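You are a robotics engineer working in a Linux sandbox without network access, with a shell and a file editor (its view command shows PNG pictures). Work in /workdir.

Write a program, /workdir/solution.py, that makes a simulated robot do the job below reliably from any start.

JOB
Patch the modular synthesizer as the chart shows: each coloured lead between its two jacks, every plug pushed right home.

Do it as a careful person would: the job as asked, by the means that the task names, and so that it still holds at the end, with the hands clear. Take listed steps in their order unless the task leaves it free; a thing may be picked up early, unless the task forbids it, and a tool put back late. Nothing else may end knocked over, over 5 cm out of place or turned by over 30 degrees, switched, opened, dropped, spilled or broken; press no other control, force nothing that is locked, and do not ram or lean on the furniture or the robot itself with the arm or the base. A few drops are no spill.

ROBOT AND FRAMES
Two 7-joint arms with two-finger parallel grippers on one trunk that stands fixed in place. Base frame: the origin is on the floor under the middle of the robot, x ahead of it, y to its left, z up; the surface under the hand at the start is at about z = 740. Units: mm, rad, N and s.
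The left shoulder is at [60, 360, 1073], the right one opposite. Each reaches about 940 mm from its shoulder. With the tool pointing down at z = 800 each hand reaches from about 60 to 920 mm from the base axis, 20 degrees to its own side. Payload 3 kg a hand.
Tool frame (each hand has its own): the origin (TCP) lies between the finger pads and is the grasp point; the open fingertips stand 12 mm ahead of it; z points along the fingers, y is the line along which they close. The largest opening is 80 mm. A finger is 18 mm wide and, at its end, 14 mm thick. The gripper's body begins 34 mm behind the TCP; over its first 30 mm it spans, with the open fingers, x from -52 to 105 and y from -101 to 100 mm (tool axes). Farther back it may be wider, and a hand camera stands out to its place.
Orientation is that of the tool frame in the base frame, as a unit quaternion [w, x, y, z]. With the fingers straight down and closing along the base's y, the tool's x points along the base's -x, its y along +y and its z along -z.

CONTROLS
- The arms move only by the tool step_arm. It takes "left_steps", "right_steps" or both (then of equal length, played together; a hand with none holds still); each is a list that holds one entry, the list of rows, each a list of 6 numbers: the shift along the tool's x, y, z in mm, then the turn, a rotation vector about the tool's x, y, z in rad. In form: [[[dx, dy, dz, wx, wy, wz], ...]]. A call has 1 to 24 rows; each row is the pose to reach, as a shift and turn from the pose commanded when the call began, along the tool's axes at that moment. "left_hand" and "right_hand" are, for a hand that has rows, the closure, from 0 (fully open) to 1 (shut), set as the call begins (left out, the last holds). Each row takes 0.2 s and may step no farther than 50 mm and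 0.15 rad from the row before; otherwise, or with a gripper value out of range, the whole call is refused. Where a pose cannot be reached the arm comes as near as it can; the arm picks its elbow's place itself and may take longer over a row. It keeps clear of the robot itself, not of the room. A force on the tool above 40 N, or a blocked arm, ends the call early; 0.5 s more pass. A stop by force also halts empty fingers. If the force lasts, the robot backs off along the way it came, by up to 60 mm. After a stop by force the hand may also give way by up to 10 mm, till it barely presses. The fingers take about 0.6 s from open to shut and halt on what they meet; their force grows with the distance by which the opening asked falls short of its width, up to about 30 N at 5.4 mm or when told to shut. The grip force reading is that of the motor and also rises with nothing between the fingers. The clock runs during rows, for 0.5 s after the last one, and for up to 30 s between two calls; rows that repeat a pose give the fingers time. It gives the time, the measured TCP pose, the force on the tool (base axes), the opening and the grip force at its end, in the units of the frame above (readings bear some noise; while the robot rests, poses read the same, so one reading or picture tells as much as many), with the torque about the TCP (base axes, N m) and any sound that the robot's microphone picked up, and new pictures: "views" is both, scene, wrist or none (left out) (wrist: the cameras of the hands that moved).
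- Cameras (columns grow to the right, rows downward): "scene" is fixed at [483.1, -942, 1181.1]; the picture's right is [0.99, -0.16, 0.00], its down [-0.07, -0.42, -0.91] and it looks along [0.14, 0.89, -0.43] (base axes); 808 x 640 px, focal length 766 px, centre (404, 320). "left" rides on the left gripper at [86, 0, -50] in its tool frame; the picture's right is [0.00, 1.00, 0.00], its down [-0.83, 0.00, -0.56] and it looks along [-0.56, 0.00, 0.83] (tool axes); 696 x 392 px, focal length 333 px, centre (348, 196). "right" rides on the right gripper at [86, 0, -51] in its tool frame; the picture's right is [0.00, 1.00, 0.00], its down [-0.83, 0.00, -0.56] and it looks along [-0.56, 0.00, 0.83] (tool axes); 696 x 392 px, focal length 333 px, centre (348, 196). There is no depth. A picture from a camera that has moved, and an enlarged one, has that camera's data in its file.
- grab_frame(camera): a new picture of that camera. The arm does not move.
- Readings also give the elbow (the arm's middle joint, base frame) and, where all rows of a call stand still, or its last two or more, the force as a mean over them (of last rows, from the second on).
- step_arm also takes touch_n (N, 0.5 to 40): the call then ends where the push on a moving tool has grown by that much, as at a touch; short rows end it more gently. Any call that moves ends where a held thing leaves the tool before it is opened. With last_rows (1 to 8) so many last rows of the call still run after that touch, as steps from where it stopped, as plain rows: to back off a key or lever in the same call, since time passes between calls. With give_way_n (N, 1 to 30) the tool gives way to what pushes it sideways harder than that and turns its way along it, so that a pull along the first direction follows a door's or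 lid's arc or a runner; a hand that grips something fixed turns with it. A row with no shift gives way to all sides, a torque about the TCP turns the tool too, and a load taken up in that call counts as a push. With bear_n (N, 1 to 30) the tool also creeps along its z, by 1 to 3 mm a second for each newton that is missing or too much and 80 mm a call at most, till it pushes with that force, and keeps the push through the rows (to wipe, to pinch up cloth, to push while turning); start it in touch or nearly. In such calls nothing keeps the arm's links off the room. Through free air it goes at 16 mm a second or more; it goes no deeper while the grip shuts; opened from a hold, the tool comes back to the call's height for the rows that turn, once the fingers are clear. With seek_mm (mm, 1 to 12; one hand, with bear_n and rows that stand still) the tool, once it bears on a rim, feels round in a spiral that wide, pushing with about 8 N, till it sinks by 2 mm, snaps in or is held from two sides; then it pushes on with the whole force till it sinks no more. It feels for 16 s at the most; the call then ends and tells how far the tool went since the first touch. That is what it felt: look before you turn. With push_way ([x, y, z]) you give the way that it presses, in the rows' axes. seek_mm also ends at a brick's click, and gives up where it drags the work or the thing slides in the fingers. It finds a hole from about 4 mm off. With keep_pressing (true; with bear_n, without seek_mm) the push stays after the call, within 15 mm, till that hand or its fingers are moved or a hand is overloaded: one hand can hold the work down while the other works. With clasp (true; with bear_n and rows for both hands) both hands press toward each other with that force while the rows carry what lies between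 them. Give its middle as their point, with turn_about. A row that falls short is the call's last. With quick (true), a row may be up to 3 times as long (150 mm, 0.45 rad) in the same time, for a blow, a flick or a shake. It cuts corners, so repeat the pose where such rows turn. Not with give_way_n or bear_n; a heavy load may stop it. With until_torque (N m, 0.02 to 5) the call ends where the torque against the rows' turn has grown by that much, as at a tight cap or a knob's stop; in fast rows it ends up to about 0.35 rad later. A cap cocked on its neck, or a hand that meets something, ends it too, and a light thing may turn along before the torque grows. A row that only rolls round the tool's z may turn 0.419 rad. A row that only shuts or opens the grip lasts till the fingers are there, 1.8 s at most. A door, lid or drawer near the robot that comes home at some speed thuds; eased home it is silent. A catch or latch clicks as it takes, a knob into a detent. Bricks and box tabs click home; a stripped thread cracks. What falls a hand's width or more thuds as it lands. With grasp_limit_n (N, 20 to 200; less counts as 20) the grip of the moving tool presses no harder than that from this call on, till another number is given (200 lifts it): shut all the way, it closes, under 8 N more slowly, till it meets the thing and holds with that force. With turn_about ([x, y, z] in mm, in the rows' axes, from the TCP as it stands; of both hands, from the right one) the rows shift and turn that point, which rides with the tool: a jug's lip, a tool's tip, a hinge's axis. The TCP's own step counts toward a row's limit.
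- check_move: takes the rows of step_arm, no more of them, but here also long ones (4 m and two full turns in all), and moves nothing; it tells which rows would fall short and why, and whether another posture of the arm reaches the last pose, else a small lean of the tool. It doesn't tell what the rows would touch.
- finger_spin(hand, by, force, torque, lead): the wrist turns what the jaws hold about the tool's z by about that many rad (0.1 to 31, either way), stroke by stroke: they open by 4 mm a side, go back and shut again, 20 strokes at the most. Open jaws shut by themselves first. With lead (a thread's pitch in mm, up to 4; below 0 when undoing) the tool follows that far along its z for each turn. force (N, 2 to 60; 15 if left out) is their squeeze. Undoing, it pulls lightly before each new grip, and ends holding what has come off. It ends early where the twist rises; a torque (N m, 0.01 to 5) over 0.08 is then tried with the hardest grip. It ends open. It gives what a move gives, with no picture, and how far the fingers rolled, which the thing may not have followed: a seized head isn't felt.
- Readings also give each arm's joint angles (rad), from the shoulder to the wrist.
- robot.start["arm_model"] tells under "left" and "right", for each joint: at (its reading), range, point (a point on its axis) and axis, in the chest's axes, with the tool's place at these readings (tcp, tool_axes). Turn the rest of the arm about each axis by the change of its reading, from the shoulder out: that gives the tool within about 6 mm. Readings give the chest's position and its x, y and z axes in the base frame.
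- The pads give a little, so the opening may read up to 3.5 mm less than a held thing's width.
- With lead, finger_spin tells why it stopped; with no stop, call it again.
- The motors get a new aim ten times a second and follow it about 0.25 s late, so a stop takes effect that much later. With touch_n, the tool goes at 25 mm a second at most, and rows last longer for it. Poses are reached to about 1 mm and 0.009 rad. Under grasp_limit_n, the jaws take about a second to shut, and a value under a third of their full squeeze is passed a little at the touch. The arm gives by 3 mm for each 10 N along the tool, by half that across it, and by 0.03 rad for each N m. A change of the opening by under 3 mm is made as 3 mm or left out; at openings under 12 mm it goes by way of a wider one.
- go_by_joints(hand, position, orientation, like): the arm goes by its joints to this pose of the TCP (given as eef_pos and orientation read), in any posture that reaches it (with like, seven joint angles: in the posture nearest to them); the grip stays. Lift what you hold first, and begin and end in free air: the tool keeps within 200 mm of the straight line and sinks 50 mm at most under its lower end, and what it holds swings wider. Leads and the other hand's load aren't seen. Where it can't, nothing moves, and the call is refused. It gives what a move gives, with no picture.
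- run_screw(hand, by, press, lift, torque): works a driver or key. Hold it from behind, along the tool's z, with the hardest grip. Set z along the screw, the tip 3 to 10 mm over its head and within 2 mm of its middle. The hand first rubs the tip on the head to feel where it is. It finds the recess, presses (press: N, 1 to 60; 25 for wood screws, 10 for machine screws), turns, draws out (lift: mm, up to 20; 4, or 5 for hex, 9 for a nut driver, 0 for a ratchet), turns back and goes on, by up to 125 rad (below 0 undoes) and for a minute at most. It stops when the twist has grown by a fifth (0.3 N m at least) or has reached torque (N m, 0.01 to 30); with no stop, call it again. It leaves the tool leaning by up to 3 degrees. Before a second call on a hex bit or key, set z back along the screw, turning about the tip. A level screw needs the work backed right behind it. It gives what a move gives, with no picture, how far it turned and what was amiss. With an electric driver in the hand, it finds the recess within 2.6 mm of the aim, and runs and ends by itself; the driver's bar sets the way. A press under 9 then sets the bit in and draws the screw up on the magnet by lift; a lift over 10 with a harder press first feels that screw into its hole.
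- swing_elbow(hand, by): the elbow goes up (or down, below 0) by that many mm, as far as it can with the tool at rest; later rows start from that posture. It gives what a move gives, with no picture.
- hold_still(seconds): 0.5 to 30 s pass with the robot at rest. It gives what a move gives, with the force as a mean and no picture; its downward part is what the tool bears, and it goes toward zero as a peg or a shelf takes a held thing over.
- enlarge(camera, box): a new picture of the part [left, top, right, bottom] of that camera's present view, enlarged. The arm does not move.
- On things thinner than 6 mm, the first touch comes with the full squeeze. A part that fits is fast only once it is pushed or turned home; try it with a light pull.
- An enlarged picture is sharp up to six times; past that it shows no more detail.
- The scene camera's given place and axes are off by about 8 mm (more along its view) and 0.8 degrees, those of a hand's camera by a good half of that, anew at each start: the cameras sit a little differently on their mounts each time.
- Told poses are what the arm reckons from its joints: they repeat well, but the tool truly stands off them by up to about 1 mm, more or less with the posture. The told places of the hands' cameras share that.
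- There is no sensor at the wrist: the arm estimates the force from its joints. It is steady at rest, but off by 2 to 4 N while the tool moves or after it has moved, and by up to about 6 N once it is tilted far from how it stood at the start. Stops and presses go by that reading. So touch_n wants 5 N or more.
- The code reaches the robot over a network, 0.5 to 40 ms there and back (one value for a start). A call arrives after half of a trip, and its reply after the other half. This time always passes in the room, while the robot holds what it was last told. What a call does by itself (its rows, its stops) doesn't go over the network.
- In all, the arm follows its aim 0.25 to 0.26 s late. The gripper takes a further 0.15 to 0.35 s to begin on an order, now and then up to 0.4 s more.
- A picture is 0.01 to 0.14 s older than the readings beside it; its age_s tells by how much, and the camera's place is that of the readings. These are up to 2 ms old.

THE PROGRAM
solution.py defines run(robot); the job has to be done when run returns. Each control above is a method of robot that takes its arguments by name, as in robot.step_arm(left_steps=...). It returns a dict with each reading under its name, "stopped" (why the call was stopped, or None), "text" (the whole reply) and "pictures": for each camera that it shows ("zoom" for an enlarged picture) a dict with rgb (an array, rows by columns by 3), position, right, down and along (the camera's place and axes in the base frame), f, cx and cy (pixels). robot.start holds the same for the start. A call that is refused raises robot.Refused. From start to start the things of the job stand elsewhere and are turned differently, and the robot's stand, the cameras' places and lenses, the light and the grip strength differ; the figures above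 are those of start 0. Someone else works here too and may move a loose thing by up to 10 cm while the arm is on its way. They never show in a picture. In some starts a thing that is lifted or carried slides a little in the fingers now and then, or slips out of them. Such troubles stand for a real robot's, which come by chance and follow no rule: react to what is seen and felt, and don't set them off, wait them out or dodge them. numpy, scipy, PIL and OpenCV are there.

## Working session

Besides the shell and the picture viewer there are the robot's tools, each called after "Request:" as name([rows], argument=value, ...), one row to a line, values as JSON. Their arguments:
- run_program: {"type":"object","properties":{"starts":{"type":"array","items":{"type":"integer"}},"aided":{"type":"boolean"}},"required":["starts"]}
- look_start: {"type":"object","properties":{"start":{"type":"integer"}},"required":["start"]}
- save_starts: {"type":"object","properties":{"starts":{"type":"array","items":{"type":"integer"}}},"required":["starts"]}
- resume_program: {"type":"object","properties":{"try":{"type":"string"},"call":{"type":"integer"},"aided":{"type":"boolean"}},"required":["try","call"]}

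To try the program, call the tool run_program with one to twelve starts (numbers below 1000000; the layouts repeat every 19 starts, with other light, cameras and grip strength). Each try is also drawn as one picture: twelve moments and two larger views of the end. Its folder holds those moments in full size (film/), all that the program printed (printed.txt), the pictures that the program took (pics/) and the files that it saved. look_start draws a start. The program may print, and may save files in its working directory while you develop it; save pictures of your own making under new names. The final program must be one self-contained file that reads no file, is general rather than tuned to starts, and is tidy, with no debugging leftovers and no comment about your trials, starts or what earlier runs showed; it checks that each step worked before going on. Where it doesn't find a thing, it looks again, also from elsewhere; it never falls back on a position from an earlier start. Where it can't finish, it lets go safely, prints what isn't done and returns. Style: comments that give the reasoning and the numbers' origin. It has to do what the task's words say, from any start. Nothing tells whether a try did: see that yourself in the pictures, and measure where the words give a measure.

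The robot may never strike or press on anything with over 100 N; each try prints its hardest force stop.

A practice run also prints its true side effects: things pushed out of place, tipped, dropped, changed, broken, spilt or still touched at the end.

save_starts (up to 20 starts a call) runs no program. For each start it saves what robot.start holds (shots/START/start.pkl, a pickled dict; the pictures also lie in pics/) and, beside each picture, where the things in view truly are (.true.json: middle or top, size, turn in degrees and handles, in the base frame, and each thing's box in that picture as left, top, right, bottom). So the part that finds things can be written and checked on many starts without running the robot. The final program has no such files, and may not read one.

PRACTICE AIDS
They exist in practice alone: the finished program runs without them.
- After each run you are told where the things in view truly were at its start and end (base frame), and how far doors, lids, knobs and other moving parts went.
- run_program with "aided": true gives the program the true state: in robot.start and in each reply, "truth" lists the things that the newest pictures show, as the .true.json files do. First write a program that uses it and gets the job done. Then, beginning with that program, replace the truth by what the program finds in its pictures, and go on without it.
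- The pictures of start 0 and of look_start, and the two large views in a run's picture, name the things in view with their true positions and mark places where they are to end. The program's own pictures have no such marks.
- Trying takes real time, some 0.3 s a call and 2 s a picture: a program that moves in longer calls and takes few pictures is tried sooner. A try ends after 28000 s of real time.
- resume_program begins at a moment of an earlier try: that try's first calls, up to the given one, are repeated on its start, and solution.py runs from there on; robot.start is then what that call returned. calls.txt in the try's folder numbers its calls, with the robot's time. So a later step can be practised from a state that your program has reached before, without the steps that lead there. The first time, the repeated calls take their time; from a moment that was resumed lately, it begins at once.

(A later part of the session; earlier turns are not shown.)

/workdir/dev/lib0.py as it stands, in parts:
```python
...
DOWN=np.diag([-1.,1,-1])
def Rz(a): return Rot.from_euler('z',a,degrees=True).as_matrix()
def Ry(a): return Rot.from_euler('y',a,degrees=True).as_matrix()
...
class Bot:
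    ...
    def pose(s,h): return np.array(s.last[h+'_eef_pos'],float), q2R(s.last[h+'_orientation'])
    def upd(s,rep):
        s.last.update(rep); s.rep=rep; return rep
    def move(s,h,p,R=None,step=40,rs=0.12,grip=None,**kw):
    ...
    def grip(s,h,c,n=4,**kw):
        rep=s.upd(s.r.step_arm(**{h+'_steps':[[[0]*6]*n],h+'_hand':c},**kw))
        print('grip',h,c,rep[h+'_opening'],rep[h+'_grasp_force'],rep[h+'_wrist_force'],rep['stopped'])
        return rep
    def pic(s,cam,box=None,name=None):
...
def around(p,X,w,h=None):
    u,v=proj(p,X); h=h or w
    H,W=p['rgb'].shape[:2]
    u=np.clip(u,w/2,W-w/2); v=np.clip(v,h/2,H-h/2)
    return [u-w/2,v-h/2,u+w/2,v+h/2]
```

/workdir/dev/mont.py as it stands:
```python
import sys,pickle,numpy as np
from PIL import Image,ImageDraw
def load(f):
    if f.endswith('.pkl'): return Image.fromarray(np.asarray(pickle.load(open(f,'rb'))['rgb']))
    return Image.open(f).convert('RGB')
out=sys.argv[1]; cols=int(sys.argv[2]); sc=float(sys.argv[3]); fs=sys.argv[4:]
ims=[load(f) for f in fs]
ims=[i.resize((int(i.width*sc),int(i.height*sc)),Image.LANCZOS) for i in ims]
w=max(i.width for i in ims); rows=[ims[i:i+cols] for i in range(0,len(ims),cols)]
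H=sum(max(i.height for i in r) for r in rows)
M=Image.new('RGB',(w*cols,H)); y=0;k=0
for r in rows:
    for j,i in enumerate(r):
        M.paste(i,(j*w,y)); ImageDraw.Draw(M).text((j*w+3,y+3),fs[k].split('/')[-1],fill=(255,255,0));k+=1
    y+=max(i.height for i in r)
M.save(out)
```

Request:
resume_program(try="runs/005_start0", call=43, aided=true)

```text
start 0: the program ran to its end; ended at 57 s after 32 calls; force stops 0; side effects: wj orange lead a is still touched; wj orange lead is still touched; picture: runs/006_start0/film.png
truly, at the start (base frame, mm): blue patch lead middle [555.0, 276.0, 743.0]; blue plug middle [475.0, 323.0, 746.0], turned 56.0 degrees; blue plug middle [453.0, 292.0, 746.0], turned 56.0 degrees; yellow patch lead middle [615.0, 226.0, 743.0]; yellow plug middle [517.0, 248.0, 746.0], turned 88.0 degrees; yellow plug middle [516.0, 210.0, 746.0], turned 88.0 degrees; purple patch lead middle [606.0, 121.0, 743.0]; purple plug middle [515.0, 163.0, 746.0], turned 76.0 degrees; purple plug middle [506.0, 126.0, 746.0], turned 76.0 degrees; green patch lead middle [605.0, -245.0, 743.0]; green plug middle [536.0, -174.0, 746.0], turned 81.0 degrees; green plug middle [530.0, -212.0, 746.0], turned 81.0 degrees; orange patch lead middle [600.0, -383.0, 743.0]; orange plug middle [510.0, -340.0, 746.0], turned 75.0 degrees; orange plug middle [500.0, -376.0, 746.0], turned 75.0 degrees; red patch lead middle [693.0, -442.0, 743.0]
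truly, at the end (base frame, mm): blue patch lead middle [555.0, 276.0, 743.0]; blue plug middle [475.0, 323.0, 746.0], turned 56.0 degrees; blue plug middle [453.0, 292.0, 746.0], turned 56.0 degrees; yellow patch lead middle [615.0, 226.0, 743.0]; yellow plug middle [517.0, 248.0, 746.0], turned 88.0 degrees; yellow plug middle [516.0, 210.0, 746.0], turned 88.0 degrees; purple patch lead middle [606.0, 121.0, 743.0]; purple plug middle [515.0, 163.0, 746.0], turned 76.0 degrees; purple plug middle [506.0, 126.0, 746.0], turned 76.0 degrees; green patch lead middle [605.0, -245.0, 743.0]; green plug middle [535.0, -174.0, 746.0], turned 80.0 degrees; green plug middle [530.0, -210.0, 746.0], turned 81.0 degrees; orange patch lead middle [596.0, 75.0, 824.0]; orange plug middle [640.0, 16.0, 828.0], turned -167.0 degrees; orange plug middle [524.0, 2.0, 749.0], turned -64.0 degrees; red patch lead middle [693.0, -442.0, 743.0]
 []
pic p003 left
   TRUTH orange plug [641.0, 15.0, 817.0] -167.0 1
   TRUTH orange plug [523.0, 1.0, 749.0] -66.0 72
rel [0, 0, -1.6] -> [ 1.1 -0.8 -2.6] [-4.3, 2.5, 21.8] [-0.08, 0.31, 0.1] 10.7  []
pic p004 left
   TRUTH orange plug [641.0, 15.0, 817.0] -167.0 1
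   TRUTH orange plug [523.0, 1.0, 749.0] -66.0 72
time_s: 46.4
left_eef_pos: [640.5, 14.6, 829.6]
left_orientation: [0.002, -0.706, 0.708, -0.002]
left_wrist_force: [-4.3, 2.5, 21.8]
left_ft_torque: [-0.08, 0.31, 0.1]
left_opening: 10.7
left_grasp_force: 30.1
left_joint angles: [0.86, 0.738, -0.368, 1.689, 0.351, 0.775, 1.899]
left_elbow: [258.2, 175.0, 1255.0]
right_eef_pos: [400.4, -300.4, 999.6]
right_orientation: [0.0, 0.0, 1.0, 0.001]
right_wrist_force: [0.5, 0.3, -2.2]
right_ft_torque: [-0.03, 0.01, 0.0]
right_opening: 24.2
right_grasp_force: 0.0
right_joint angles: [0.086, -0.539, 0.091, 2.796, 0.063, 0.885, 0.124]
right_elbow: [-32.1, -360.1, 1385.9]
left joints allow a turn about the tool's z of: [6.283, -0.349]
chest position: [-0.7, 0.0, 1072.9]
chest axes: [[1.0, 0.0, 0.0006], [0.0, 1.0, 0.0], [-0.0006, 0.0, 1.0]]
pic p005 scene
pic p006 scene
   TRUTH orange plug [641.0, 15.0, 817.0] -167.0 1
   TRUTH orange plug [523.0, 1.0, 749.0] -66.0 72
rel [0, 0, 1.6] -> [ 1.1 -0.8 -2.5] [-3.2, 2.0, 18.9] [-0.11, 0.26, 0.11] 10.7  []
rel [0, 0, 1.6] -> [ 1.1 -0.8 -2.4] [-2.6, 1.4, 16.6] [-0.11, 0.22, 0.11] 10.7  []
rel [0, 0, 1.6] -> [ 1.  -0.9 -2.4] [-1.2, 0.6, 12.9] [-0.15, 0.19, 0.1] 10.7  []
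rel [0, 0, 1.6] -> [ 0.9 -0.9 -2.3] [-0.5, 0.1, 11.0] [-0.17, 0.16, 0.11] 10.7  []
rel [0, 0, 1.6] -> [ 0.7 -0.9 -2.2] [0.7, -0.7, 7.3] [-0.2, 0.09, 0.09] 10.7  []
rel [0, 0, 1.6] -> [ 0.9 -0.9 -2.2] [-0.7, -0.6, 5.6] [-0.16, 0.14, 0.09] 10.7  []
rel [0, 0, 1.6] -> [ 0.  -0.4 -2.1] [1.3, -1.1, 2.0] [-0.15, 0.01, 0.06] 10.7  []
rel [0, 0, 1.6] -> [-0.2  0.2 -1.7] [1.4, 0.7, 0.5] [-0.13, 0.09, 0.04] 10.7  []
rel [0, 0, 1.6] -> [-0.1  0.  -0.1] [0.8, -0.4, 0.3] [-0.03, 0.04, -0.01] 10.7  []
rel [0, 0, 1.6] -> [-0.1  0.   1.3] [1.7, -0.5, 1.2] [-0.02, 0.13, -0.05] 10.7  []
rel [0, 0, 1.6] -> [-0.1 -0.2  3.7] [1.8, -0.6, 0.9] [0.02, 0.19, -0.11] 10.7  []
rel [0, 0, 1.6] -> [-0.3 -0.1  4.2] [2.8, -0.9, 1.1] [0.02, 0.25, -0.2] 10.7  []
rel [0, 0, 1.6] -> [ 0.8 -0.1  6.9] [0.3, -0.8, 0.4] [-0.02, 0.04, -0.16] 10.7  []
rel [0, 0, 1.6] -> [0.8 0.  7.9] [0.8, 0.4, 1.3] [-0.17, 0.06, -0.11] 10.7  []
pic p007 left
   TRUTH orange plug [640.0, 16.0, 828.0] -167.0 1
   TRUTH orange plug [524.0, 2.0, 749.0] -64.0 73
```

```bash
cd /workdir/runs/006_start0; cut -c1-150 printed.txt | head -28; python3 ../../dev/mont.py ../../dev/a.png 3 0.9 p001.pkl p004.pkl p006.pkl
```

```text
pic p000 left
rel [0, 0, -1.6] -> [ 0.   0.  -1.6] [1.2, 1.0, 1.6] [-0.12, 0.15, 0.07] 10.4  []
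rel [0, 0, -1.6] -> [ 0.1  0.1 -1.6] [0.2, 1.7, 5.2] [-0.11, 0.2, 0.07] 10.4  []
pic p001 left
   TRUTH orange plug [640.0, 16.0, 817.0] -167.0 1
   TRUTH orange plug [523.0, 1.0, 749.0] -66.0 72
rel [0, 0, -1.6] -> [ 0.1  0.1 -1.7] [-0.5, 1.9, 7.0] [-0.04, 0.22, 0.08] 10.4  []
rel [0, 0, -1.6] -> [ 0.2  0.1 -1.8] [-1.7, 2.8, 10.7] [-0.04, 0.27, 0.07] 10.4  []
rel [0, 0, -1.6] -> [ 0.3  0.  -1.8] [-2.4, 3.3, 12.5] [-0.02, 0.28, 0.08] 10.4  []
pic p002 left
   TRUTH orange plug [640.0, 16.0, 817.0] -167.0 1
   TRUTH orange plug [523.0, 1.0, 749.0] -66.0 72
rel [0, 0, -1.6] -> [ 0.8 -0.7 -2.3] [-0.8, 0.1, 12.2] [-0.1, 0.2, 0.09] 10.7  []
rel [0, 0, -1.6] -> [ 1.1 -0.8 -2.4] [-4.8, 2.3, 17.1] [-0.09, 0.31, 0.11] 10.7  []
rel [0, 0, -1.6] -> [ 1.  -0.7 -2.4] [-3.3, 1.9, 18.3] [-0.09, 0.24, 0.1] 10.7  []
pic p003 left
   TRUTH orange plug [641.0, 15.0, 817.0] -167.0 1
   TRUTH orange plug [523.0, 1.0, 749.0] -66.0 72
rel [0, 0, -1.6] -> [ 1.1 -0.8 -2.6] [-4.3, 2.5, 21.8] [-0.08, 0.31, 0.1] 10.7  []
pic p004 left
   TRUTH orange plug [641.0, 15.0, 817.0] -167.0 1
   TRUTH orange plug [523.0, 1.0, 749.0] -66.0 72
time_s: 46.4
left_eef_pos: [640.5, 14.6, 829.6]
left_orientation: [0.002, -0.706, 0.708, -0.002]
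left_wrist_force: [-4.3, 2.5, 21.8]
left_ft_torque: [-0.08, 0.31, 0.1]
left_opening: 10.7
```

View /workdir/dev/a.png

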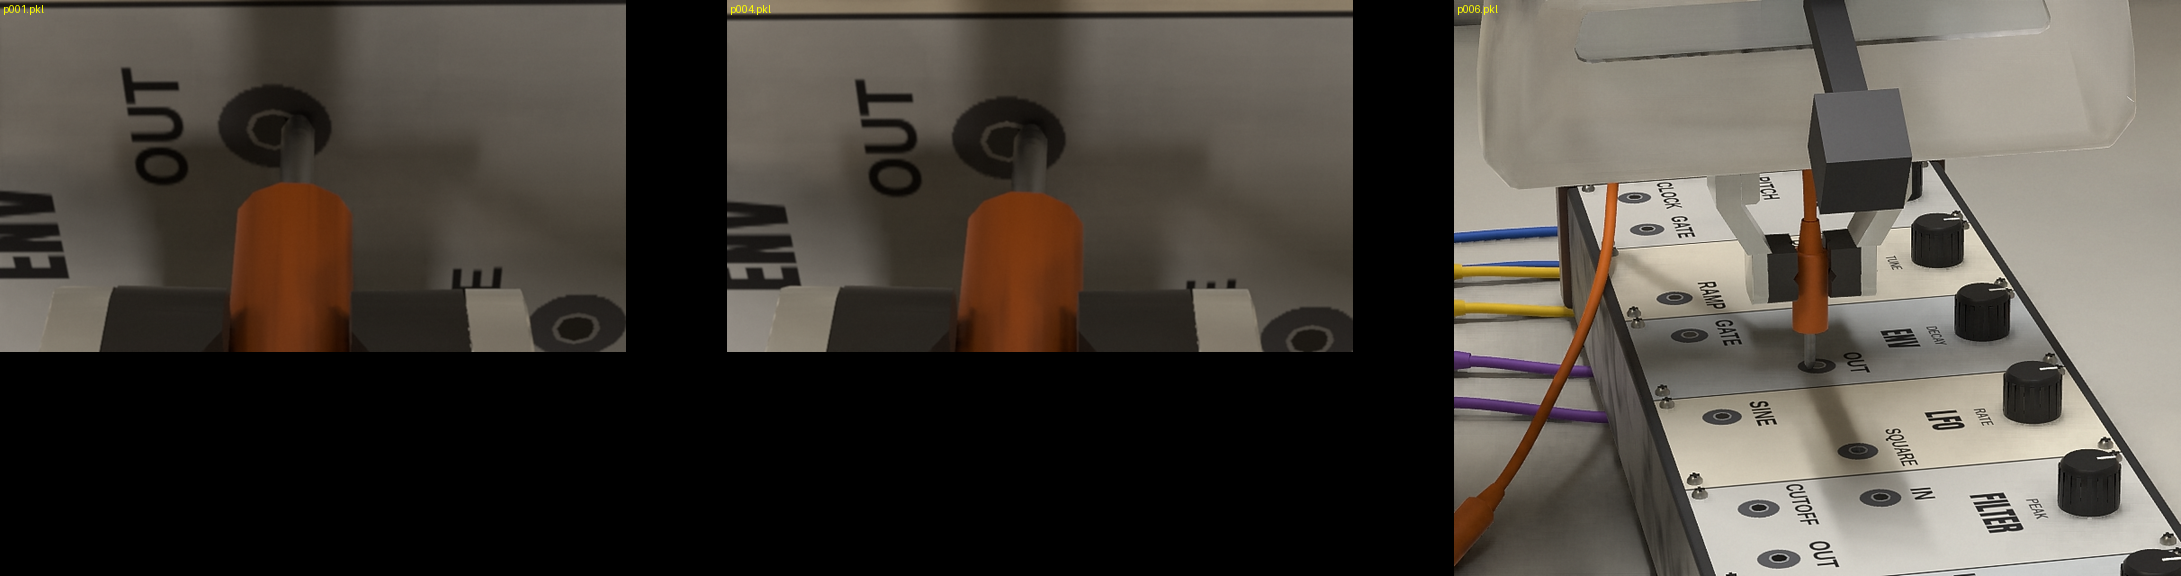

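```bash
cd /workdir; cat > dev/e4.py <<'EOF'
def plugs(b,col):
    out=[t for t in b.rep.get('truth',[]) if t['name']==col+' plug']
    for t in out[:1]: print('   TRUTH',t['name'],t['centre'],t['yaw'],t['tilt'])
    return out
def run(robot):
    b=Bot(robot); I='left'
    b.upd(robot.hold_still(seconds=0.5))
    p0,R=b.pose(I)
    J=np.array([639.9,15.4,792])
    def rel(d,n=1,**kw):
        dd=R.T@np.array(d,float)
        rep=b.upd(robot.step_arm(left_steps=[[[*map(float,dd*(i+1)/n),0,0,0] for i in range(n)]],**kw))
        print('rel',np.round(d,1),'->',b.pose(I)[0]-p0,rep['left_wrist_force'],rep['left_ft_torque'],rep['left_opening'],(rep['stopped'] or '')[:20],[l for l in rep['text'].split('\n') if 'sound' in l or 'click' in l or 'hear' in l])
        return rep
    p=b.pic(I);box=around(p,J+[0,0,8],116,100)
    rel([2.8,0.3,0])
    for k in range(18):
        rep=rel([0,0,-1.6])
        if k%4==0: b.pic(I,box); plugs(b,'orange')
        if rep['left_wrist_force'][2]>21: break
    b.pic(I,box); plugs(b,'orange')
    print(rep['text'])
    sc=b.pic('scene');b.pic('scene',around(sc,J+[0,0,20],135)); plugs(b,'orange')
    for k in range(20):
        rep=rel([0,0,1.6])
        if b.pose(I)[0][2]>p0[2]: break
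    b.pic(I,box); plugs(b,'orange')
    for off in ([1,0],[1.8,0],[-1,0],[-1.8,0],[0,1],[0,1.8],[0,-1],[0,-1.8],[0,2.5],[0,-2.5]):
        print('OFF',off)
        rel(p0+[2.8+off[0],.3+off[1],1]-b.pose(I)[0])
        rel(p0+[2.8+off[0],.3+off[1],1]-b.pose(I)[0])
        rel([0,0,-8],4)
        b.pic(I,box)
        rel([0,0,8],2)
EOF
cat dev/lib0.py dev/e4.py > solution.py
```

```text
(no output)
```

Request:
resume_program(try="runs/005_start0", call=43, aided=true)

```text
start 0: the program ran to its end; ended at 108 s after 99 calls; force stops 0; side effects: wj orange lead a is still touched; wj orange lead is still touched; picture: runs/007_start0/film.png
truly, at the start (base frame, mm): blue patch lead middle [555.0, 276.0, 743.0]; blue plug middle [475.0, 323.0, 746.0], turned 56.0 degrees; blue plug middle [453.0, 292.0, 746.0], turned 56.0 degrees; yellow patch lead middle [615.0, 226.0, 743.0]; yellow plug middle [517.0, 248.0, 746.0], turned 88.0 degrees; yellow plug middle [516.0, 210.0, 746.0], turned 88.0 degrees; purple patch lead middle [606.0, 121.0, 743.0]; purple plug middle [515.0, 163.0, 746.0], turned 76.0 degrees; purple plug middle [506.0, 126.0, 746.0], turned 76.0 degrees; green patch lead middle [605.0, -245.0, 743.0]; green plug middle [536.0, -174.0, 746.0], turned 81.0 degrees; green plug middle [530.0, -212.0, 746.0], turned 81.0 degrees; orange patch lead middle [600.0, -383.0, 743.0]; orange plug middle [510.0, -340.0, 746.0], turned 75.0 degrees; orange plug middle [500.0, -376.0, 746.0], turned 75.0 degrees; red patch lead middle [693.0, -442.0, 743.0]
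truly, at the end (base frame, mm): blue patch lead middle [555.0, 276.0, 743.0]; blue plug middle [475.0, 323.0, 746.0], turned 56.0 degrees; blue plug middle [453.0, 292.0, 746.0], turned 56.0 degrees; yellow patch lead middle [615.0, 225.0, 743.0]; yellow plug middle [517.0, 248.0, 746.0], turned 88.0 degrees; yellow plug middle [516.0, 211.0, 746.0], turned 87.0 degrees; purple patch lead middle [606.0, 121.0, 743.0]; purple plug middle [515.0, 163.0, 746.0], turned 76.0 degrees; purple plug middle [506.0, 126.0, 746.0], turned 76.0 degrees; green patch lead middle [605.0, -245.0, 743.0]; green plug middle [535.0, -174.0, 746.0], turned 80.0 degrees; green plug middle [530.0, -210.0, 746.0], turned 81.0 degrees; orange patch lead middle [596.0, 75.0, 819.0]; orange plug middle [643.0, 14.0, 821.0], turned -167.0 degrees; orange plug middle [525.0, 2.0, 748.0], turned -52.0 degrees; red patch lead middle [693.0, -442.0, 743.0]
, 0.22, -0.15] 10.4  []
OFF [-1.8, 0]
rel [-0.5  0.8 -0.3] -> [1.6 0.9 1.2] [0.8, -1.2, 0.9] [0.05, 0.1, -0.07] 10.4  []
rel [-0.6 -0.6 -0.2] -> [ 0.6 -0.3  1.1] [1.4, 0.5, 0.3] [-0.12, 0.19, -0.06] 10.4  []
rel [ 0  0 -8] -> [ 1.3 -0.5 -3.5] [1.6, 0.5, 5.5] [-0.03, 0.16, 0.16] 10.4  []
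pic p013 left
rel [0 0 8] -> [0.4 0.  0.4] [3.7, 0.0, 0.0] [-0.03, 0.35, -0.04] 10.4  []
OFF [0, 1]
rel [2.4 1.3 0.6] -> [2.8 0.8 1.5] [1.7, -1.4, -0.1] [0.11, 0.1, -0.06] 10.4  []
rel [-0.   0.5 -0.5] -> [2.7 1.7 1.3] [1.3, -0.9, 0.3] [0.06, -0.04, -0.02] 10.4  []
rel [ 0  0 -8] -> [ 3.1  0.4 -5.9] [2.3, -3.5, 2.1] [-0.12, 0.18, 0.28] 10.4  []
pic p014 left
rel [0 0 8] -> [3.4 2.  0.6] [1.7, -1.8, -0.9] [0.13, 0.22, -0.06] 10.4  []
OFF [0, 1.8]
rel [-0.6  0.1  0.4] -> [2.2 2.  0.9] [2.6, -0.8, 0.0] [0.04, 0.31, -0.06] 10.4  []
rel [0.6 0.1 0.1] -> [3.2 2.  1.6] [2.0, 0.5, 1.3] [-0.09, 0.23, -0.05] 10.4  []
rel [ 0  0 -8] -> [ 3.1  0.6 -5.7] [3.1, -2.9, 1.7] [-0.22, 0.24, 0.07] 10.4  []
pic p015 left
rel [0 0 8] -> [3.1 2.1 1.1] [3.4, -0.5, 0.9] [-0.01, 0.27, -0.19] 10.4  []
OFF [0, -1]
rel [-0.3 -2.8 -0.1] -> [ 2.6 -1.   1.2] [2.2, 2.1, -0.8] [-0.24, 0.23, -0.15] 10.4  []
rel [ 0.2  0.3 -0.2] -> [ 2.6 -0.9  1.2] [2.2, 2.1, -0.7] [-0.24, 0.22, -0.13] 10.4  []
rel [ 0  0 -8] -> [ 3.1 -0.5 -4.4] [0.3, 3.0, 6.4] [-0.03, 0.29, 0.04] 10.4  []
pic p016 left
rel [0 0 8] -> [ 2.8 -0.6  0.8] [2.0, -1.2, 0.7] [0.09, 0.23, -0.03] 10.4  []
OFF [0, -1.8]
rel [-0.  -0.9  0.2] -> [ 3.  -1.7  1. ] [2.3, 0.9, -0.9] [-0.08, 0.3, 0.0] 10.4  []
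rel [-0.2  0.2  0. ] -> [ 3.  -1.5  0.8] [2.4, 0.9, -0.9] [-0.07, 0.31, -0.01] 10.4  []
rel [ 0  0 -8] -> [ 3.1 -1.7 -3.1] [0.0, 1.6, 5.7] [0.08, 0.36, 0.17] 10.4  []
pic p017 left
rel [0 0 8] -> [ 2.9 -1.6  1.4] [3.0, 0.1, -0.2] [0.05, 0.26, -0.06] 10.4  []
OFF [0, 2.5]
rel [-0.1  4.4 -0.4] -> [2.6 3.1 1.1] [2.8, 0.5, -0.6] [-0.05, 0.11, -0.13] 10.4  []
rel [ 0.2 -0.3 -0.1] -> [2.6 3.  1.1] [3.1, 0.5, -0.6] [-0.05, 0.15, -0.13] 10.4  []
rel [ 0  0 -8] -> [ 2.4  2.9 -3.3] [-1.4, 1.5, 9.0] [0.01, 0.21, 0.04] 10.4  []
pic p018 left
rel [0 0 8] -> [2.3 3.  0.4] [0.6, 0.3, -0.3] [-0.08, 0.05, 0.0] 10.4  []
OFF [0, -2.5]
rel [ 0.5 -5.2  0.6] -> [ 2.8 -2.3  1.1] [0.4, 0.2, 1.5] [-0.02, 0.15, 0.08] 10.4  []
rel [-0.   0.1 -0.1] -> [ 3.2 -2.5  1.1] [0.0, -0.5, 0.6] [0.05, 0.14, 0.06] 10.4  []
rel [ 0  0 -8] -> [ 3.  -2.6 -3.2] [-1.0, 1.1, 7.9] [0.19, 0.31, 0.14] 10.4  []
pic p019 left
rel [0 0 8] -> [ 3.1 -2.4  0.7] [2.1, -0.2, 0.6] [0.0, 0.06, -0.03] 10.4  []
```

```bash
cd /workdir/runs/007_start0; cut -c1-150 printed.txt | grep -v "^pic\|^left\|^right\|^chest"; python3 ../../dev/mont.py ../../dev/a.png 4 0.6 $(ls p*.pkl | tail -n +2)
```

```text
rel [2.8 0.3 0. ] -> [3.  0.3 0.1] [1.4, 0.6, 1.2] [-0.18, 0.08, 0.03] 10.4  []
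rel [ 0.   0.  -1.6] -> [ 3.1  0.5 -1.2] [2.0, 1.5, 0.4] [-0.22, 0.14, 0.06] 10.4  []
   TRUTH orange plug [643.0, 16.0, 818.0] -167.0 1
rel [ 0.   0.  -1.6] -> [ 3.1  0.2 -2.7] [1.9, 0.1, 0.6] [-0.06, 0.17, 0.11] 10.4  []
rel [ 0.   0.  -1.6] -> [ 3.1  0.2 -2.8] [0.4, 1.1, 4.6] [-0.03, 0.21, 0.11] 10.4  []
rel [ 0.   0.  -1.6] -> [ 3.2  0.2 -2.9] [-0.1, 1.6, 6.4] [-0.02, 0.27, 0.11] 10.4  []
rel [ 0.   0.  -1.6] -> [ 3.2  0.3 -2.9] [-1.6, 2.4, 10.4] [0.01, 0.31, 0.11] 10.4  []
   TRUTH orange plug [643.0, 16.0, 816.0] -167.0 1
rel [ 0.   0.  -1.6] -> [ 3.4  0.2 -3. ] [-2.2, 3.0, 12.1] [0.0, 0.32, 0.1] 10.4  []
rel [ 0.   0.  -1.6] -> [ 3.4  0.4 -9.2] [1.6, 1.4, 4.5] [-0.05, 0.21, 0.18] 10.7  []
rel [ 0.   0.  -1.6] -> [ 3.4  0.4 -9.5] [0.8, 1.3, 6.3] [-0.03, 0.24, 0.17] 10.7  []
rel [ 0.   0.  -1.6] -> [  3.2   0.4 -10.1] [0.6, 1.8, 8.1] [-0.03, 0.31, 0.2] 10.7  []
   TRUTH orange plug [643.0, 16.0, 809.0] -167.0 1
rel [ 0.   0.  -1.6] -> [  3.4   0.6 -10.9] [0.6, 2.7, 10.0] [-0.05, 0.4, 0.18] 10.7  []
rel [ 0.   0.  -1.6] -> [  3.5   0.3 -11.8] [-0.7, 3.3, 13.4] [-0.04, 0.41, 0.22] 10.7  []
rel [ 0.   0.  -1.6] -> [  3.3   0.7 -12.7] [-0.8, 4.0, 13.4] [-0.13, 0.44, 0.25] 10.7  []
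rel [ 0.   0.  -1.6] -> [  3.6   0.5 -15.1] [-1.7, 3.0, 13.6] [0.0, 0.36, 0.27] 10.7  ['heard: snap']
   TRUTH orange plug [643.0, 16.0, 804.0] -167.0 1
rel [ 0.   0.  -1.6] -> [  3.5   0.4 -15.6] [-1.9, 3.8, 14.3] [-0.05, 0.39, 0.27] 10.7  []
rel [ 0.   0.  -1.6] -> [  3.5   0.4 -15.7] [-3.3, 4.4, 17.2] [-0.04, 0.39, 0.28] 10.7  []
rel [ 0.   0.  -1.6] -> [  3.5   0.1 -17. ] [-1.6, 3.7, 15.9] [-0.15, 0.37, 0.26] 10.7  []
rel [ 0.   0.  -1.6] -> [  3.6   0.1 -17. ] [-5.8, 5.6, 19.9] [-0.14, 0.35, 0.28] 10.4  []
   TRUTH orange plug [643.0, 16.0, 803.0] -167.0 0
rel [ 0.   0.  -1.6] -> [  3.6   0.1 -17.1] [-4.4, 5.6, 22.6] [-0.14, 0.37, 0.29] 10.7  []
   TRUTH orange plug [643.0, 16.0, 803.0] -167.0 0
time_s: 53.8
   TRUTH orange plug [643.0, 16.0, 803.0] -167.0 0
rel [0.  0.  1.6] -> [  3.5   0.1 -17. ] [-3.3, 4.8, 19.1] [-0.16, 0.33, 0.29] 10.7  []
rel [0.  0.  1.6] -> [  3.5   0.1 -17. ] [-2.3, 4.4, 17.0] [-0.17, 0.32, 0.3] 10.7  []
rel [0.  0.  1.6] -> [  3.5   0.  -16.9] [-0.9, 3.0, 13.2] [-0.15, 0.27, 0.29] 10.7  []
rel [0.  0.  1.6] -> [  3.5   0.  -16.9] [0.0, 2.8, 11.0] [-0.18, 0.25, 0.29] 10.7  []
rel [0.  0.  1.6] -> [  3.5   0.  -16.8] [-0.9, 2.8, 8.2] [-0.19, 0.24, 0.28] 10.7  []
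rel [0.  0.  1.6] -> [  3.4  -0.1 -16.7] [2.8, 1.2, 5.1] [-0.2, 0.24, 0.28] 10.7  []
rel [0.  0.  1.6] -> [  3.5   0.  -17.1] [2.5, -0.7, 2.1] [-0.3, 0.3, 0.28] 10.7  []
rel [0.  0.  1.6] -> [  3.4   0.  -16.9] [3.9, 0.2, 0.3] [-0.27, 0.27, 0.29] 10.4  []
rel [0.  0.  1.6] -> [  3.4  -0.1 -16.8] [3.9, 0.1, -1.3] [-0.26, 0.25, 0.27] 10.4  []
rel [0.  0.  1.6] -> [  3.2   0.1 -16.1] [3.2, 0.0, -6.4] [-0.17, 0.18, 0.25] 10.4  []
rel [0.  0.  1.6] -> [  3.3   0.  -14.4] [1.1, 1.0, -5.7] [-0.34, 0.05, 0.18] 10.4  []
rel [0.  0.  1.6] -> [  3.5   0.  -13.4] [1.7, 1.5, -6.9] [-0.4, 0.17, 0.17] 10.4  []
rel [0.  0.  1.6] -> [ 3.7 -0.1 -5.6] [-2.1, 1.8, -0.3] [-0.1, 0.24, 0.08] 10.4  ['heard: pop']
rel [0.  0.  1.6] -> [ 3.4  0.1 -6.6] [0.5, -0.2, 1.1] [-0.37, -0.02, 0.32] 10.4  []
rel [0.  0.  1.6] -> [ 3.1  0.1 -6.4] [2.7, -0.1, -0.1] [-0.38, -0.17, 0.31] 10.4  []
rel [0.  0.  1.6] -> [ 2.9  0.2 -3.1] [0.6, 0.2, 0.2] [-0.18, 0.05, 0.11] 10.4  []
rel [0.  0.  1.6] -> [ 3.1  0.2 -1.8] [1.4, 0.3, -0.3] [-0.15, 0.17, 0.04] 10.4  []
rel [0.  0.  1.6] -> [ 3.   0.3 -0.5] [0.4, 0.8, 1.0] [-0.17, 0.09, 0.03] 10.4  []
rel [0.  0.  1.6] -> [3.  0.3 1.8] [-0.2, -0.4, -0.1] [-0.05, 0.05, 0.04] 10.4  []
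   TRUTH orange plug [643.0, 16.0, 822.0] -167.0 0
OFF [1, 0]
rel [ 0.8  0.  -0.8] -> [4.  0.1 0.6] [0.1, -1.4, 1.1] [0.04, 0.1, 0.09] 10.4  []
rel [-0.2  0.2  0.4] -> [3.9 0.1 0.7] [0.1, -1.4, 1.0] [0.03, 0.11, 0.08] 10.4  []
rel [ 0  0 -8] -> [ 3.7  0.1 -6.4] [-0.5, -1.1, 2.8] [0.13, 0.33, 0.26] 10.4  []
rel [0 0 8] -> [3.9 0.1 1.3] [1.1, -0.8, 1.3] [0.05, 0.11, 0.1] 10.4  []
OFF [1.8, 0]
rel [ 0.7  0.2 -0.3] -> [3.9 0.2 1.2] [1.2, -0.7, 1.1] [0.06, 0.13, 0.1] 10.4  []
rel [ 0.7  0.1 -0.2] -> [5.4 0.9 0.3] [0.1, 0.0, 0.3] [-0.16, -0.03, 0.15] 10.4  []
rel [ 0  0 -8] -> [ 5.5  0.7 -3.2] [-3.1, 2.5, 8.5] [-0.12, 0.07, 0.2] 10.4  []
rel [0 0 8] -> [4.6 1.  0.3] [1.7, -0.3, 0.3] [-0.11, 0.15, 0.06] 10.4  []
OFF [-1, 0]
rel [-2.8 -0.7  0.7] -> [2.4 0.6 1.2] [2.5, 0.7, 0.4] [-0.15, 0.24, 0.02] 10.4  []
rel [-0.6 -0.3 -0.2] -> [ 1.8 -0.8  1.5] [2.3, 0.3, 0.1] [-0.16, 0.29, 0.08] 10.4  []
rel [ 0  0 -8] -> [ 2.7 -0.1 -5.4] [5.0, -0.7, 2.8] [-0.1, -0.03, 0.03] 10.4  []
rel [0 0 8] -> [ 1.5 -0.5  1.3] [1.5, 0.3, 0.6] [-0.17, 0.22, -0.15] 10.4  []
OFF [-1.8, 0]
rel [-0.5  0.8 -0.3] -> [1.6 0.9 1.2] [0.8, -1.2, 0.9] [0.05, 0.1, -0.07] 10.4  []
rel [-0.6 -0.6 -0.2] -> [ 0.6 -0.3  1.1] [1.4, 0.5, 0.3] [-0.12, 0.19, -0.06] 10.4  []
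rel [ 0  0 -8] -> [ 1.3 -0.5 -3.5] [1.6, 0.5, 5.5] [-0.03, 0.16, 0.16] 10.4  []
rel [0 0 8] -> [0.4 0.  0.4] [3.7, 0.0, 0.0] [-0.03, 0.35, -0.04] 10.4  []
OFF [0, 1]
rel [2.4 1.3 0.6] -> [2.8 0.8 1.5] [1.7, -1.4, -0.1] [0.11, 0.1, -0.06] 10.4  []
rel [-0.   0.5 -0.5] -> [2.7 1.7 1.3] [1.3, -0.9, 0.3] [0.06, -0.04, -0.02] 10.4  []
rel [ 0  0 -8] -> [ 3.1  0.4 -5.9] [2.3, -3.5, 2.1] [-0.12, 0.18, 0.28] 10.4  []
rel [0 0 8] -> [3.4 2.  0.6] [1.7, -1.8, -0.9] [0.13, 0.22, -0.06] 10.4  []
OFF [0, 1.8]
rel [-0.6  0.1  0.4] -> [2.2 2.  0.9] [2.6, -0.8, 0.0] [0.04, 0.31, -0.06] 10.4  []
rel [0.6 0.1 0.1] -> [3.2 2.  1.6] [2.0, 0.5, 1.3] [-0.09, 0.23, -0.05] 10.4  []
rel [ 0  0 -8] -> [ 3.1  0.6 -5.7] [3.1, -2.9, 1.7] [-0.22, 0.24, 0.07] 10.4  []
rel [0 0 8] -> [3.1 2.1 1.1] [3.4, -0.5, 0.9] [-0.01, 0.27, -0.19] 10.4  []
OFF [0, -1]
rel [-0.3 -2.8 -0.1] -> [ 2.6 -1.   1.2] [2.2, 2.1, -0.8] [-0.24, 0.23, -0.15] 10.4  []
rel [ 0.2  0.3 -0.2] -> [ 2.6 -0.9  1.2] [2.2, 2.1, -0.7] [-0.24, 0.22, -0.13] 10.4  []
rel [ 0  0 -8] -> [ 3.1 -0.5 -4.4] [0.3, 3.0, 6.4] [-0.03, 0.29, 0.04] 10.4  []
rel [0 0 8] -> [ 2.8 -0.6  0.8] [2.0, -1.2, 0.7] [0.09, 0.23, -0.03] 10.4  []
OFF [0, -1.8]
rel [-0.  -0.9  0.2] -> [ 3.  -1.7  1. ] [2.3, 0.9, -0.9] [-0.08, 0.3, 0.0] 10.4  []
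rel [-0.2  0.2  0. ] -> [ 3.  -1.5  0.8] [2.4, 0.9, -0.9] [-0.07, 0.31, -0.01] 10.4  []
rel [ 0  0 -8] -> [ 3.1 -1.7 -3.1] [0.0, 1.6, 5.7] [0.08, 0.36, 0.17] 10.4  []
rel [0 0 8] -> [ 2.9 -1.6  1.4] [3.0, 0.1, -0.2] [0.05, 0.26, -0.06] 10.4  []
OFF [0, 2.5]
rel [-0.1  4.4 -0.4] -> [2.6 3.1 1.1] [2.8, 0.5, -0.6] [-0.05, 0.11, -0.13] 10.4  []
rel [ 0.2 -0.3 -0.1] -> [2.6 3.  1.1] [3.1, 0.5, -0.6] [-0.05, 0.15, -0.13] 10.4  []
rel [ 0  0 -8] -> [ 2.4  2.9 -3.3] [-1.4, 1.5, 9.0] [0.01, 0.21, 0.04] 10.4  []
rel [0 0 8] -> [2.3 3.  0.4] [0.6, 0.3, -0.3] [-0.08, 0.05, 0.0] 10.4  []
OFF [0, -2.5]
rel [ 0.5 -5.2  0.6] -> [ 2.8 -2.3  1.1] [0.4, 0.2, 1.5] [-0.02, 0.15, 0.08] 10.4  []
rel [-0.   0.1 -0.1] -> [ 3.2 -2.5  1.1] [0.0, -0.5, 0.6] [0.05, 0.14, 0.06] 10.4  []
rel [ 0  0 -8] -> [ 3.  -2.6 -3.2] [-1.0, 1.1, 7.9] [0.19, 0.31, 0.14] 10.4  []
rel [0 0 8] -> [ 3.1 -2.4  0.7] [2.1, -0.2, 0.6] [0.0, 0.06, -0.03] 10.4  []
```

```bash
cd /workdir; cat >> dev/lib0.py <<'EOF'
def move2(b,T,step=45,rs=0.14,grip=None,**kw):
    for _ in range(6):
        D={}
        for h,(p,R) in T.items():
            p0,R0=b.pose(h); D[h]=(R0.T@(np.array(p,float)-p0),Rot.from_matrix(R0.T@R).as_rotvec())
        n=int(max(1,*[np.ceil(np.linalg.norm(d)/step) for d,w in D.values()],*[np.ceil(np.linalg.norm(w)/rs) for d,w in D.values()]))
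        a={h+'_steps':[[[*map(float,d*(i+1)/n),*map(float,w*(i+1)/n)] for i in range(min(n,24))]] for h,(d,w) in D.items()}
        if grip is not None:
            for h in T: a[h+'_hand']=grip
        t=time.time();rep=b.upd(b.r.step_arm(**a,**kw))
        if n<=24 or rep['stopped']: break
    for h,(p,R) in T.items():
        p1,R1=b.pose(h)
        print(f"move2 {h} t={rep['time_s']} real={time.time()-t:.1f} err={p1-p} {np.degrees(Rot.from_matrix(R1@R.T).as_rotvec())} q={rep[h+'_joint angles']} stop={rep['stopped']}")
EOF
cat > dev/e5.py <<'EOF'
def run(robot):
    b=Bot(robot); T0=time.time(); print('WALL',T0)
    def both(p,yaw,tilt):
        move2(b,{'right':(np.array(p,float),Rz(yaw)@Ry(tilt)@DOWN),'left':(np.array(p,float)*[1,-1,1],Rz(-yaw)@Ry(tilt)@DOWN)})
    truth={}
    def pics(zoom=None):
        for h in ('left','right'):
            p=b.pic(h)
            for t in p['truth']:
                if 'plug' in t['name']: truth[(t['name'],tuple(t['centre']))]=t
            if zoom: b.pic(h,zoom)
    both([560,-200,1020],15,-20); pics([174,150,522,346])
    both([640,-330,1040],0,34); pics()
    both([640,-170,930],0,30); pics([174,50,522,246])
    both([650,-190,930],80,5); pics([174,50,522,246])
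    both([660,-170,950],150,10); pics([174,50,522,246])
    both([480,-300,1000],20,10); pics([232,261,464,392])
    b.pic('scene')
    for G,col in (('right','green'),('left','purple')):
        t=min([t for t in truth.values() if t['name']==col+' plug'],key=lambda t:t['centre'][0])
        yaw=t['yaw']-90
        d=Rz(yaw)@np.array([-1,0,0]); c=np.array(t['centre'])+10.5*d
        Rp=Rz(yaw)@Ry(-10)@DOWN
        b.move(G,[c[0]+20*d[0],c[1]+20*d[1],860],Rz(yaw)@Ry(10)@DOWN,grip=0.72)
        p=b.pic(G); b.pic(G,around(p,c,174,130))
        b.move(G,[c[0],c[1],790],Rp)
        p=b.pic(G); b.pic(G,around(p,c,174,130))
        b.move(G,[c[0],c[1],754.5],Rp,step=20)
        b.grip(G,1.0,4)
        p=b.pic(G); b.pic(G,[290,270,406,392])
        b.move(G,c+40*d+[0,0,25],Rp,step=15)
        b.move(G,c+80*d+[0,0,40],Rp,step=15)
        b.move(G,c+110*d+[0,0,90],Rp,step=15)
        b.pic('scene')
        b.move(G,c+110*d+[0,0,220],Rp,step=25)
        b.pic('scene'); b.pic(G,[290,270,406,392])
        b.move(G,c+110*d+[0,0,330],Rp,step=25)
        b.pic('scene')
    print('WALL',T0,time.time()-T0)
EOF
cat dev/lib0.py dev/e5.py > solution.py
```

```text
(no output)
```

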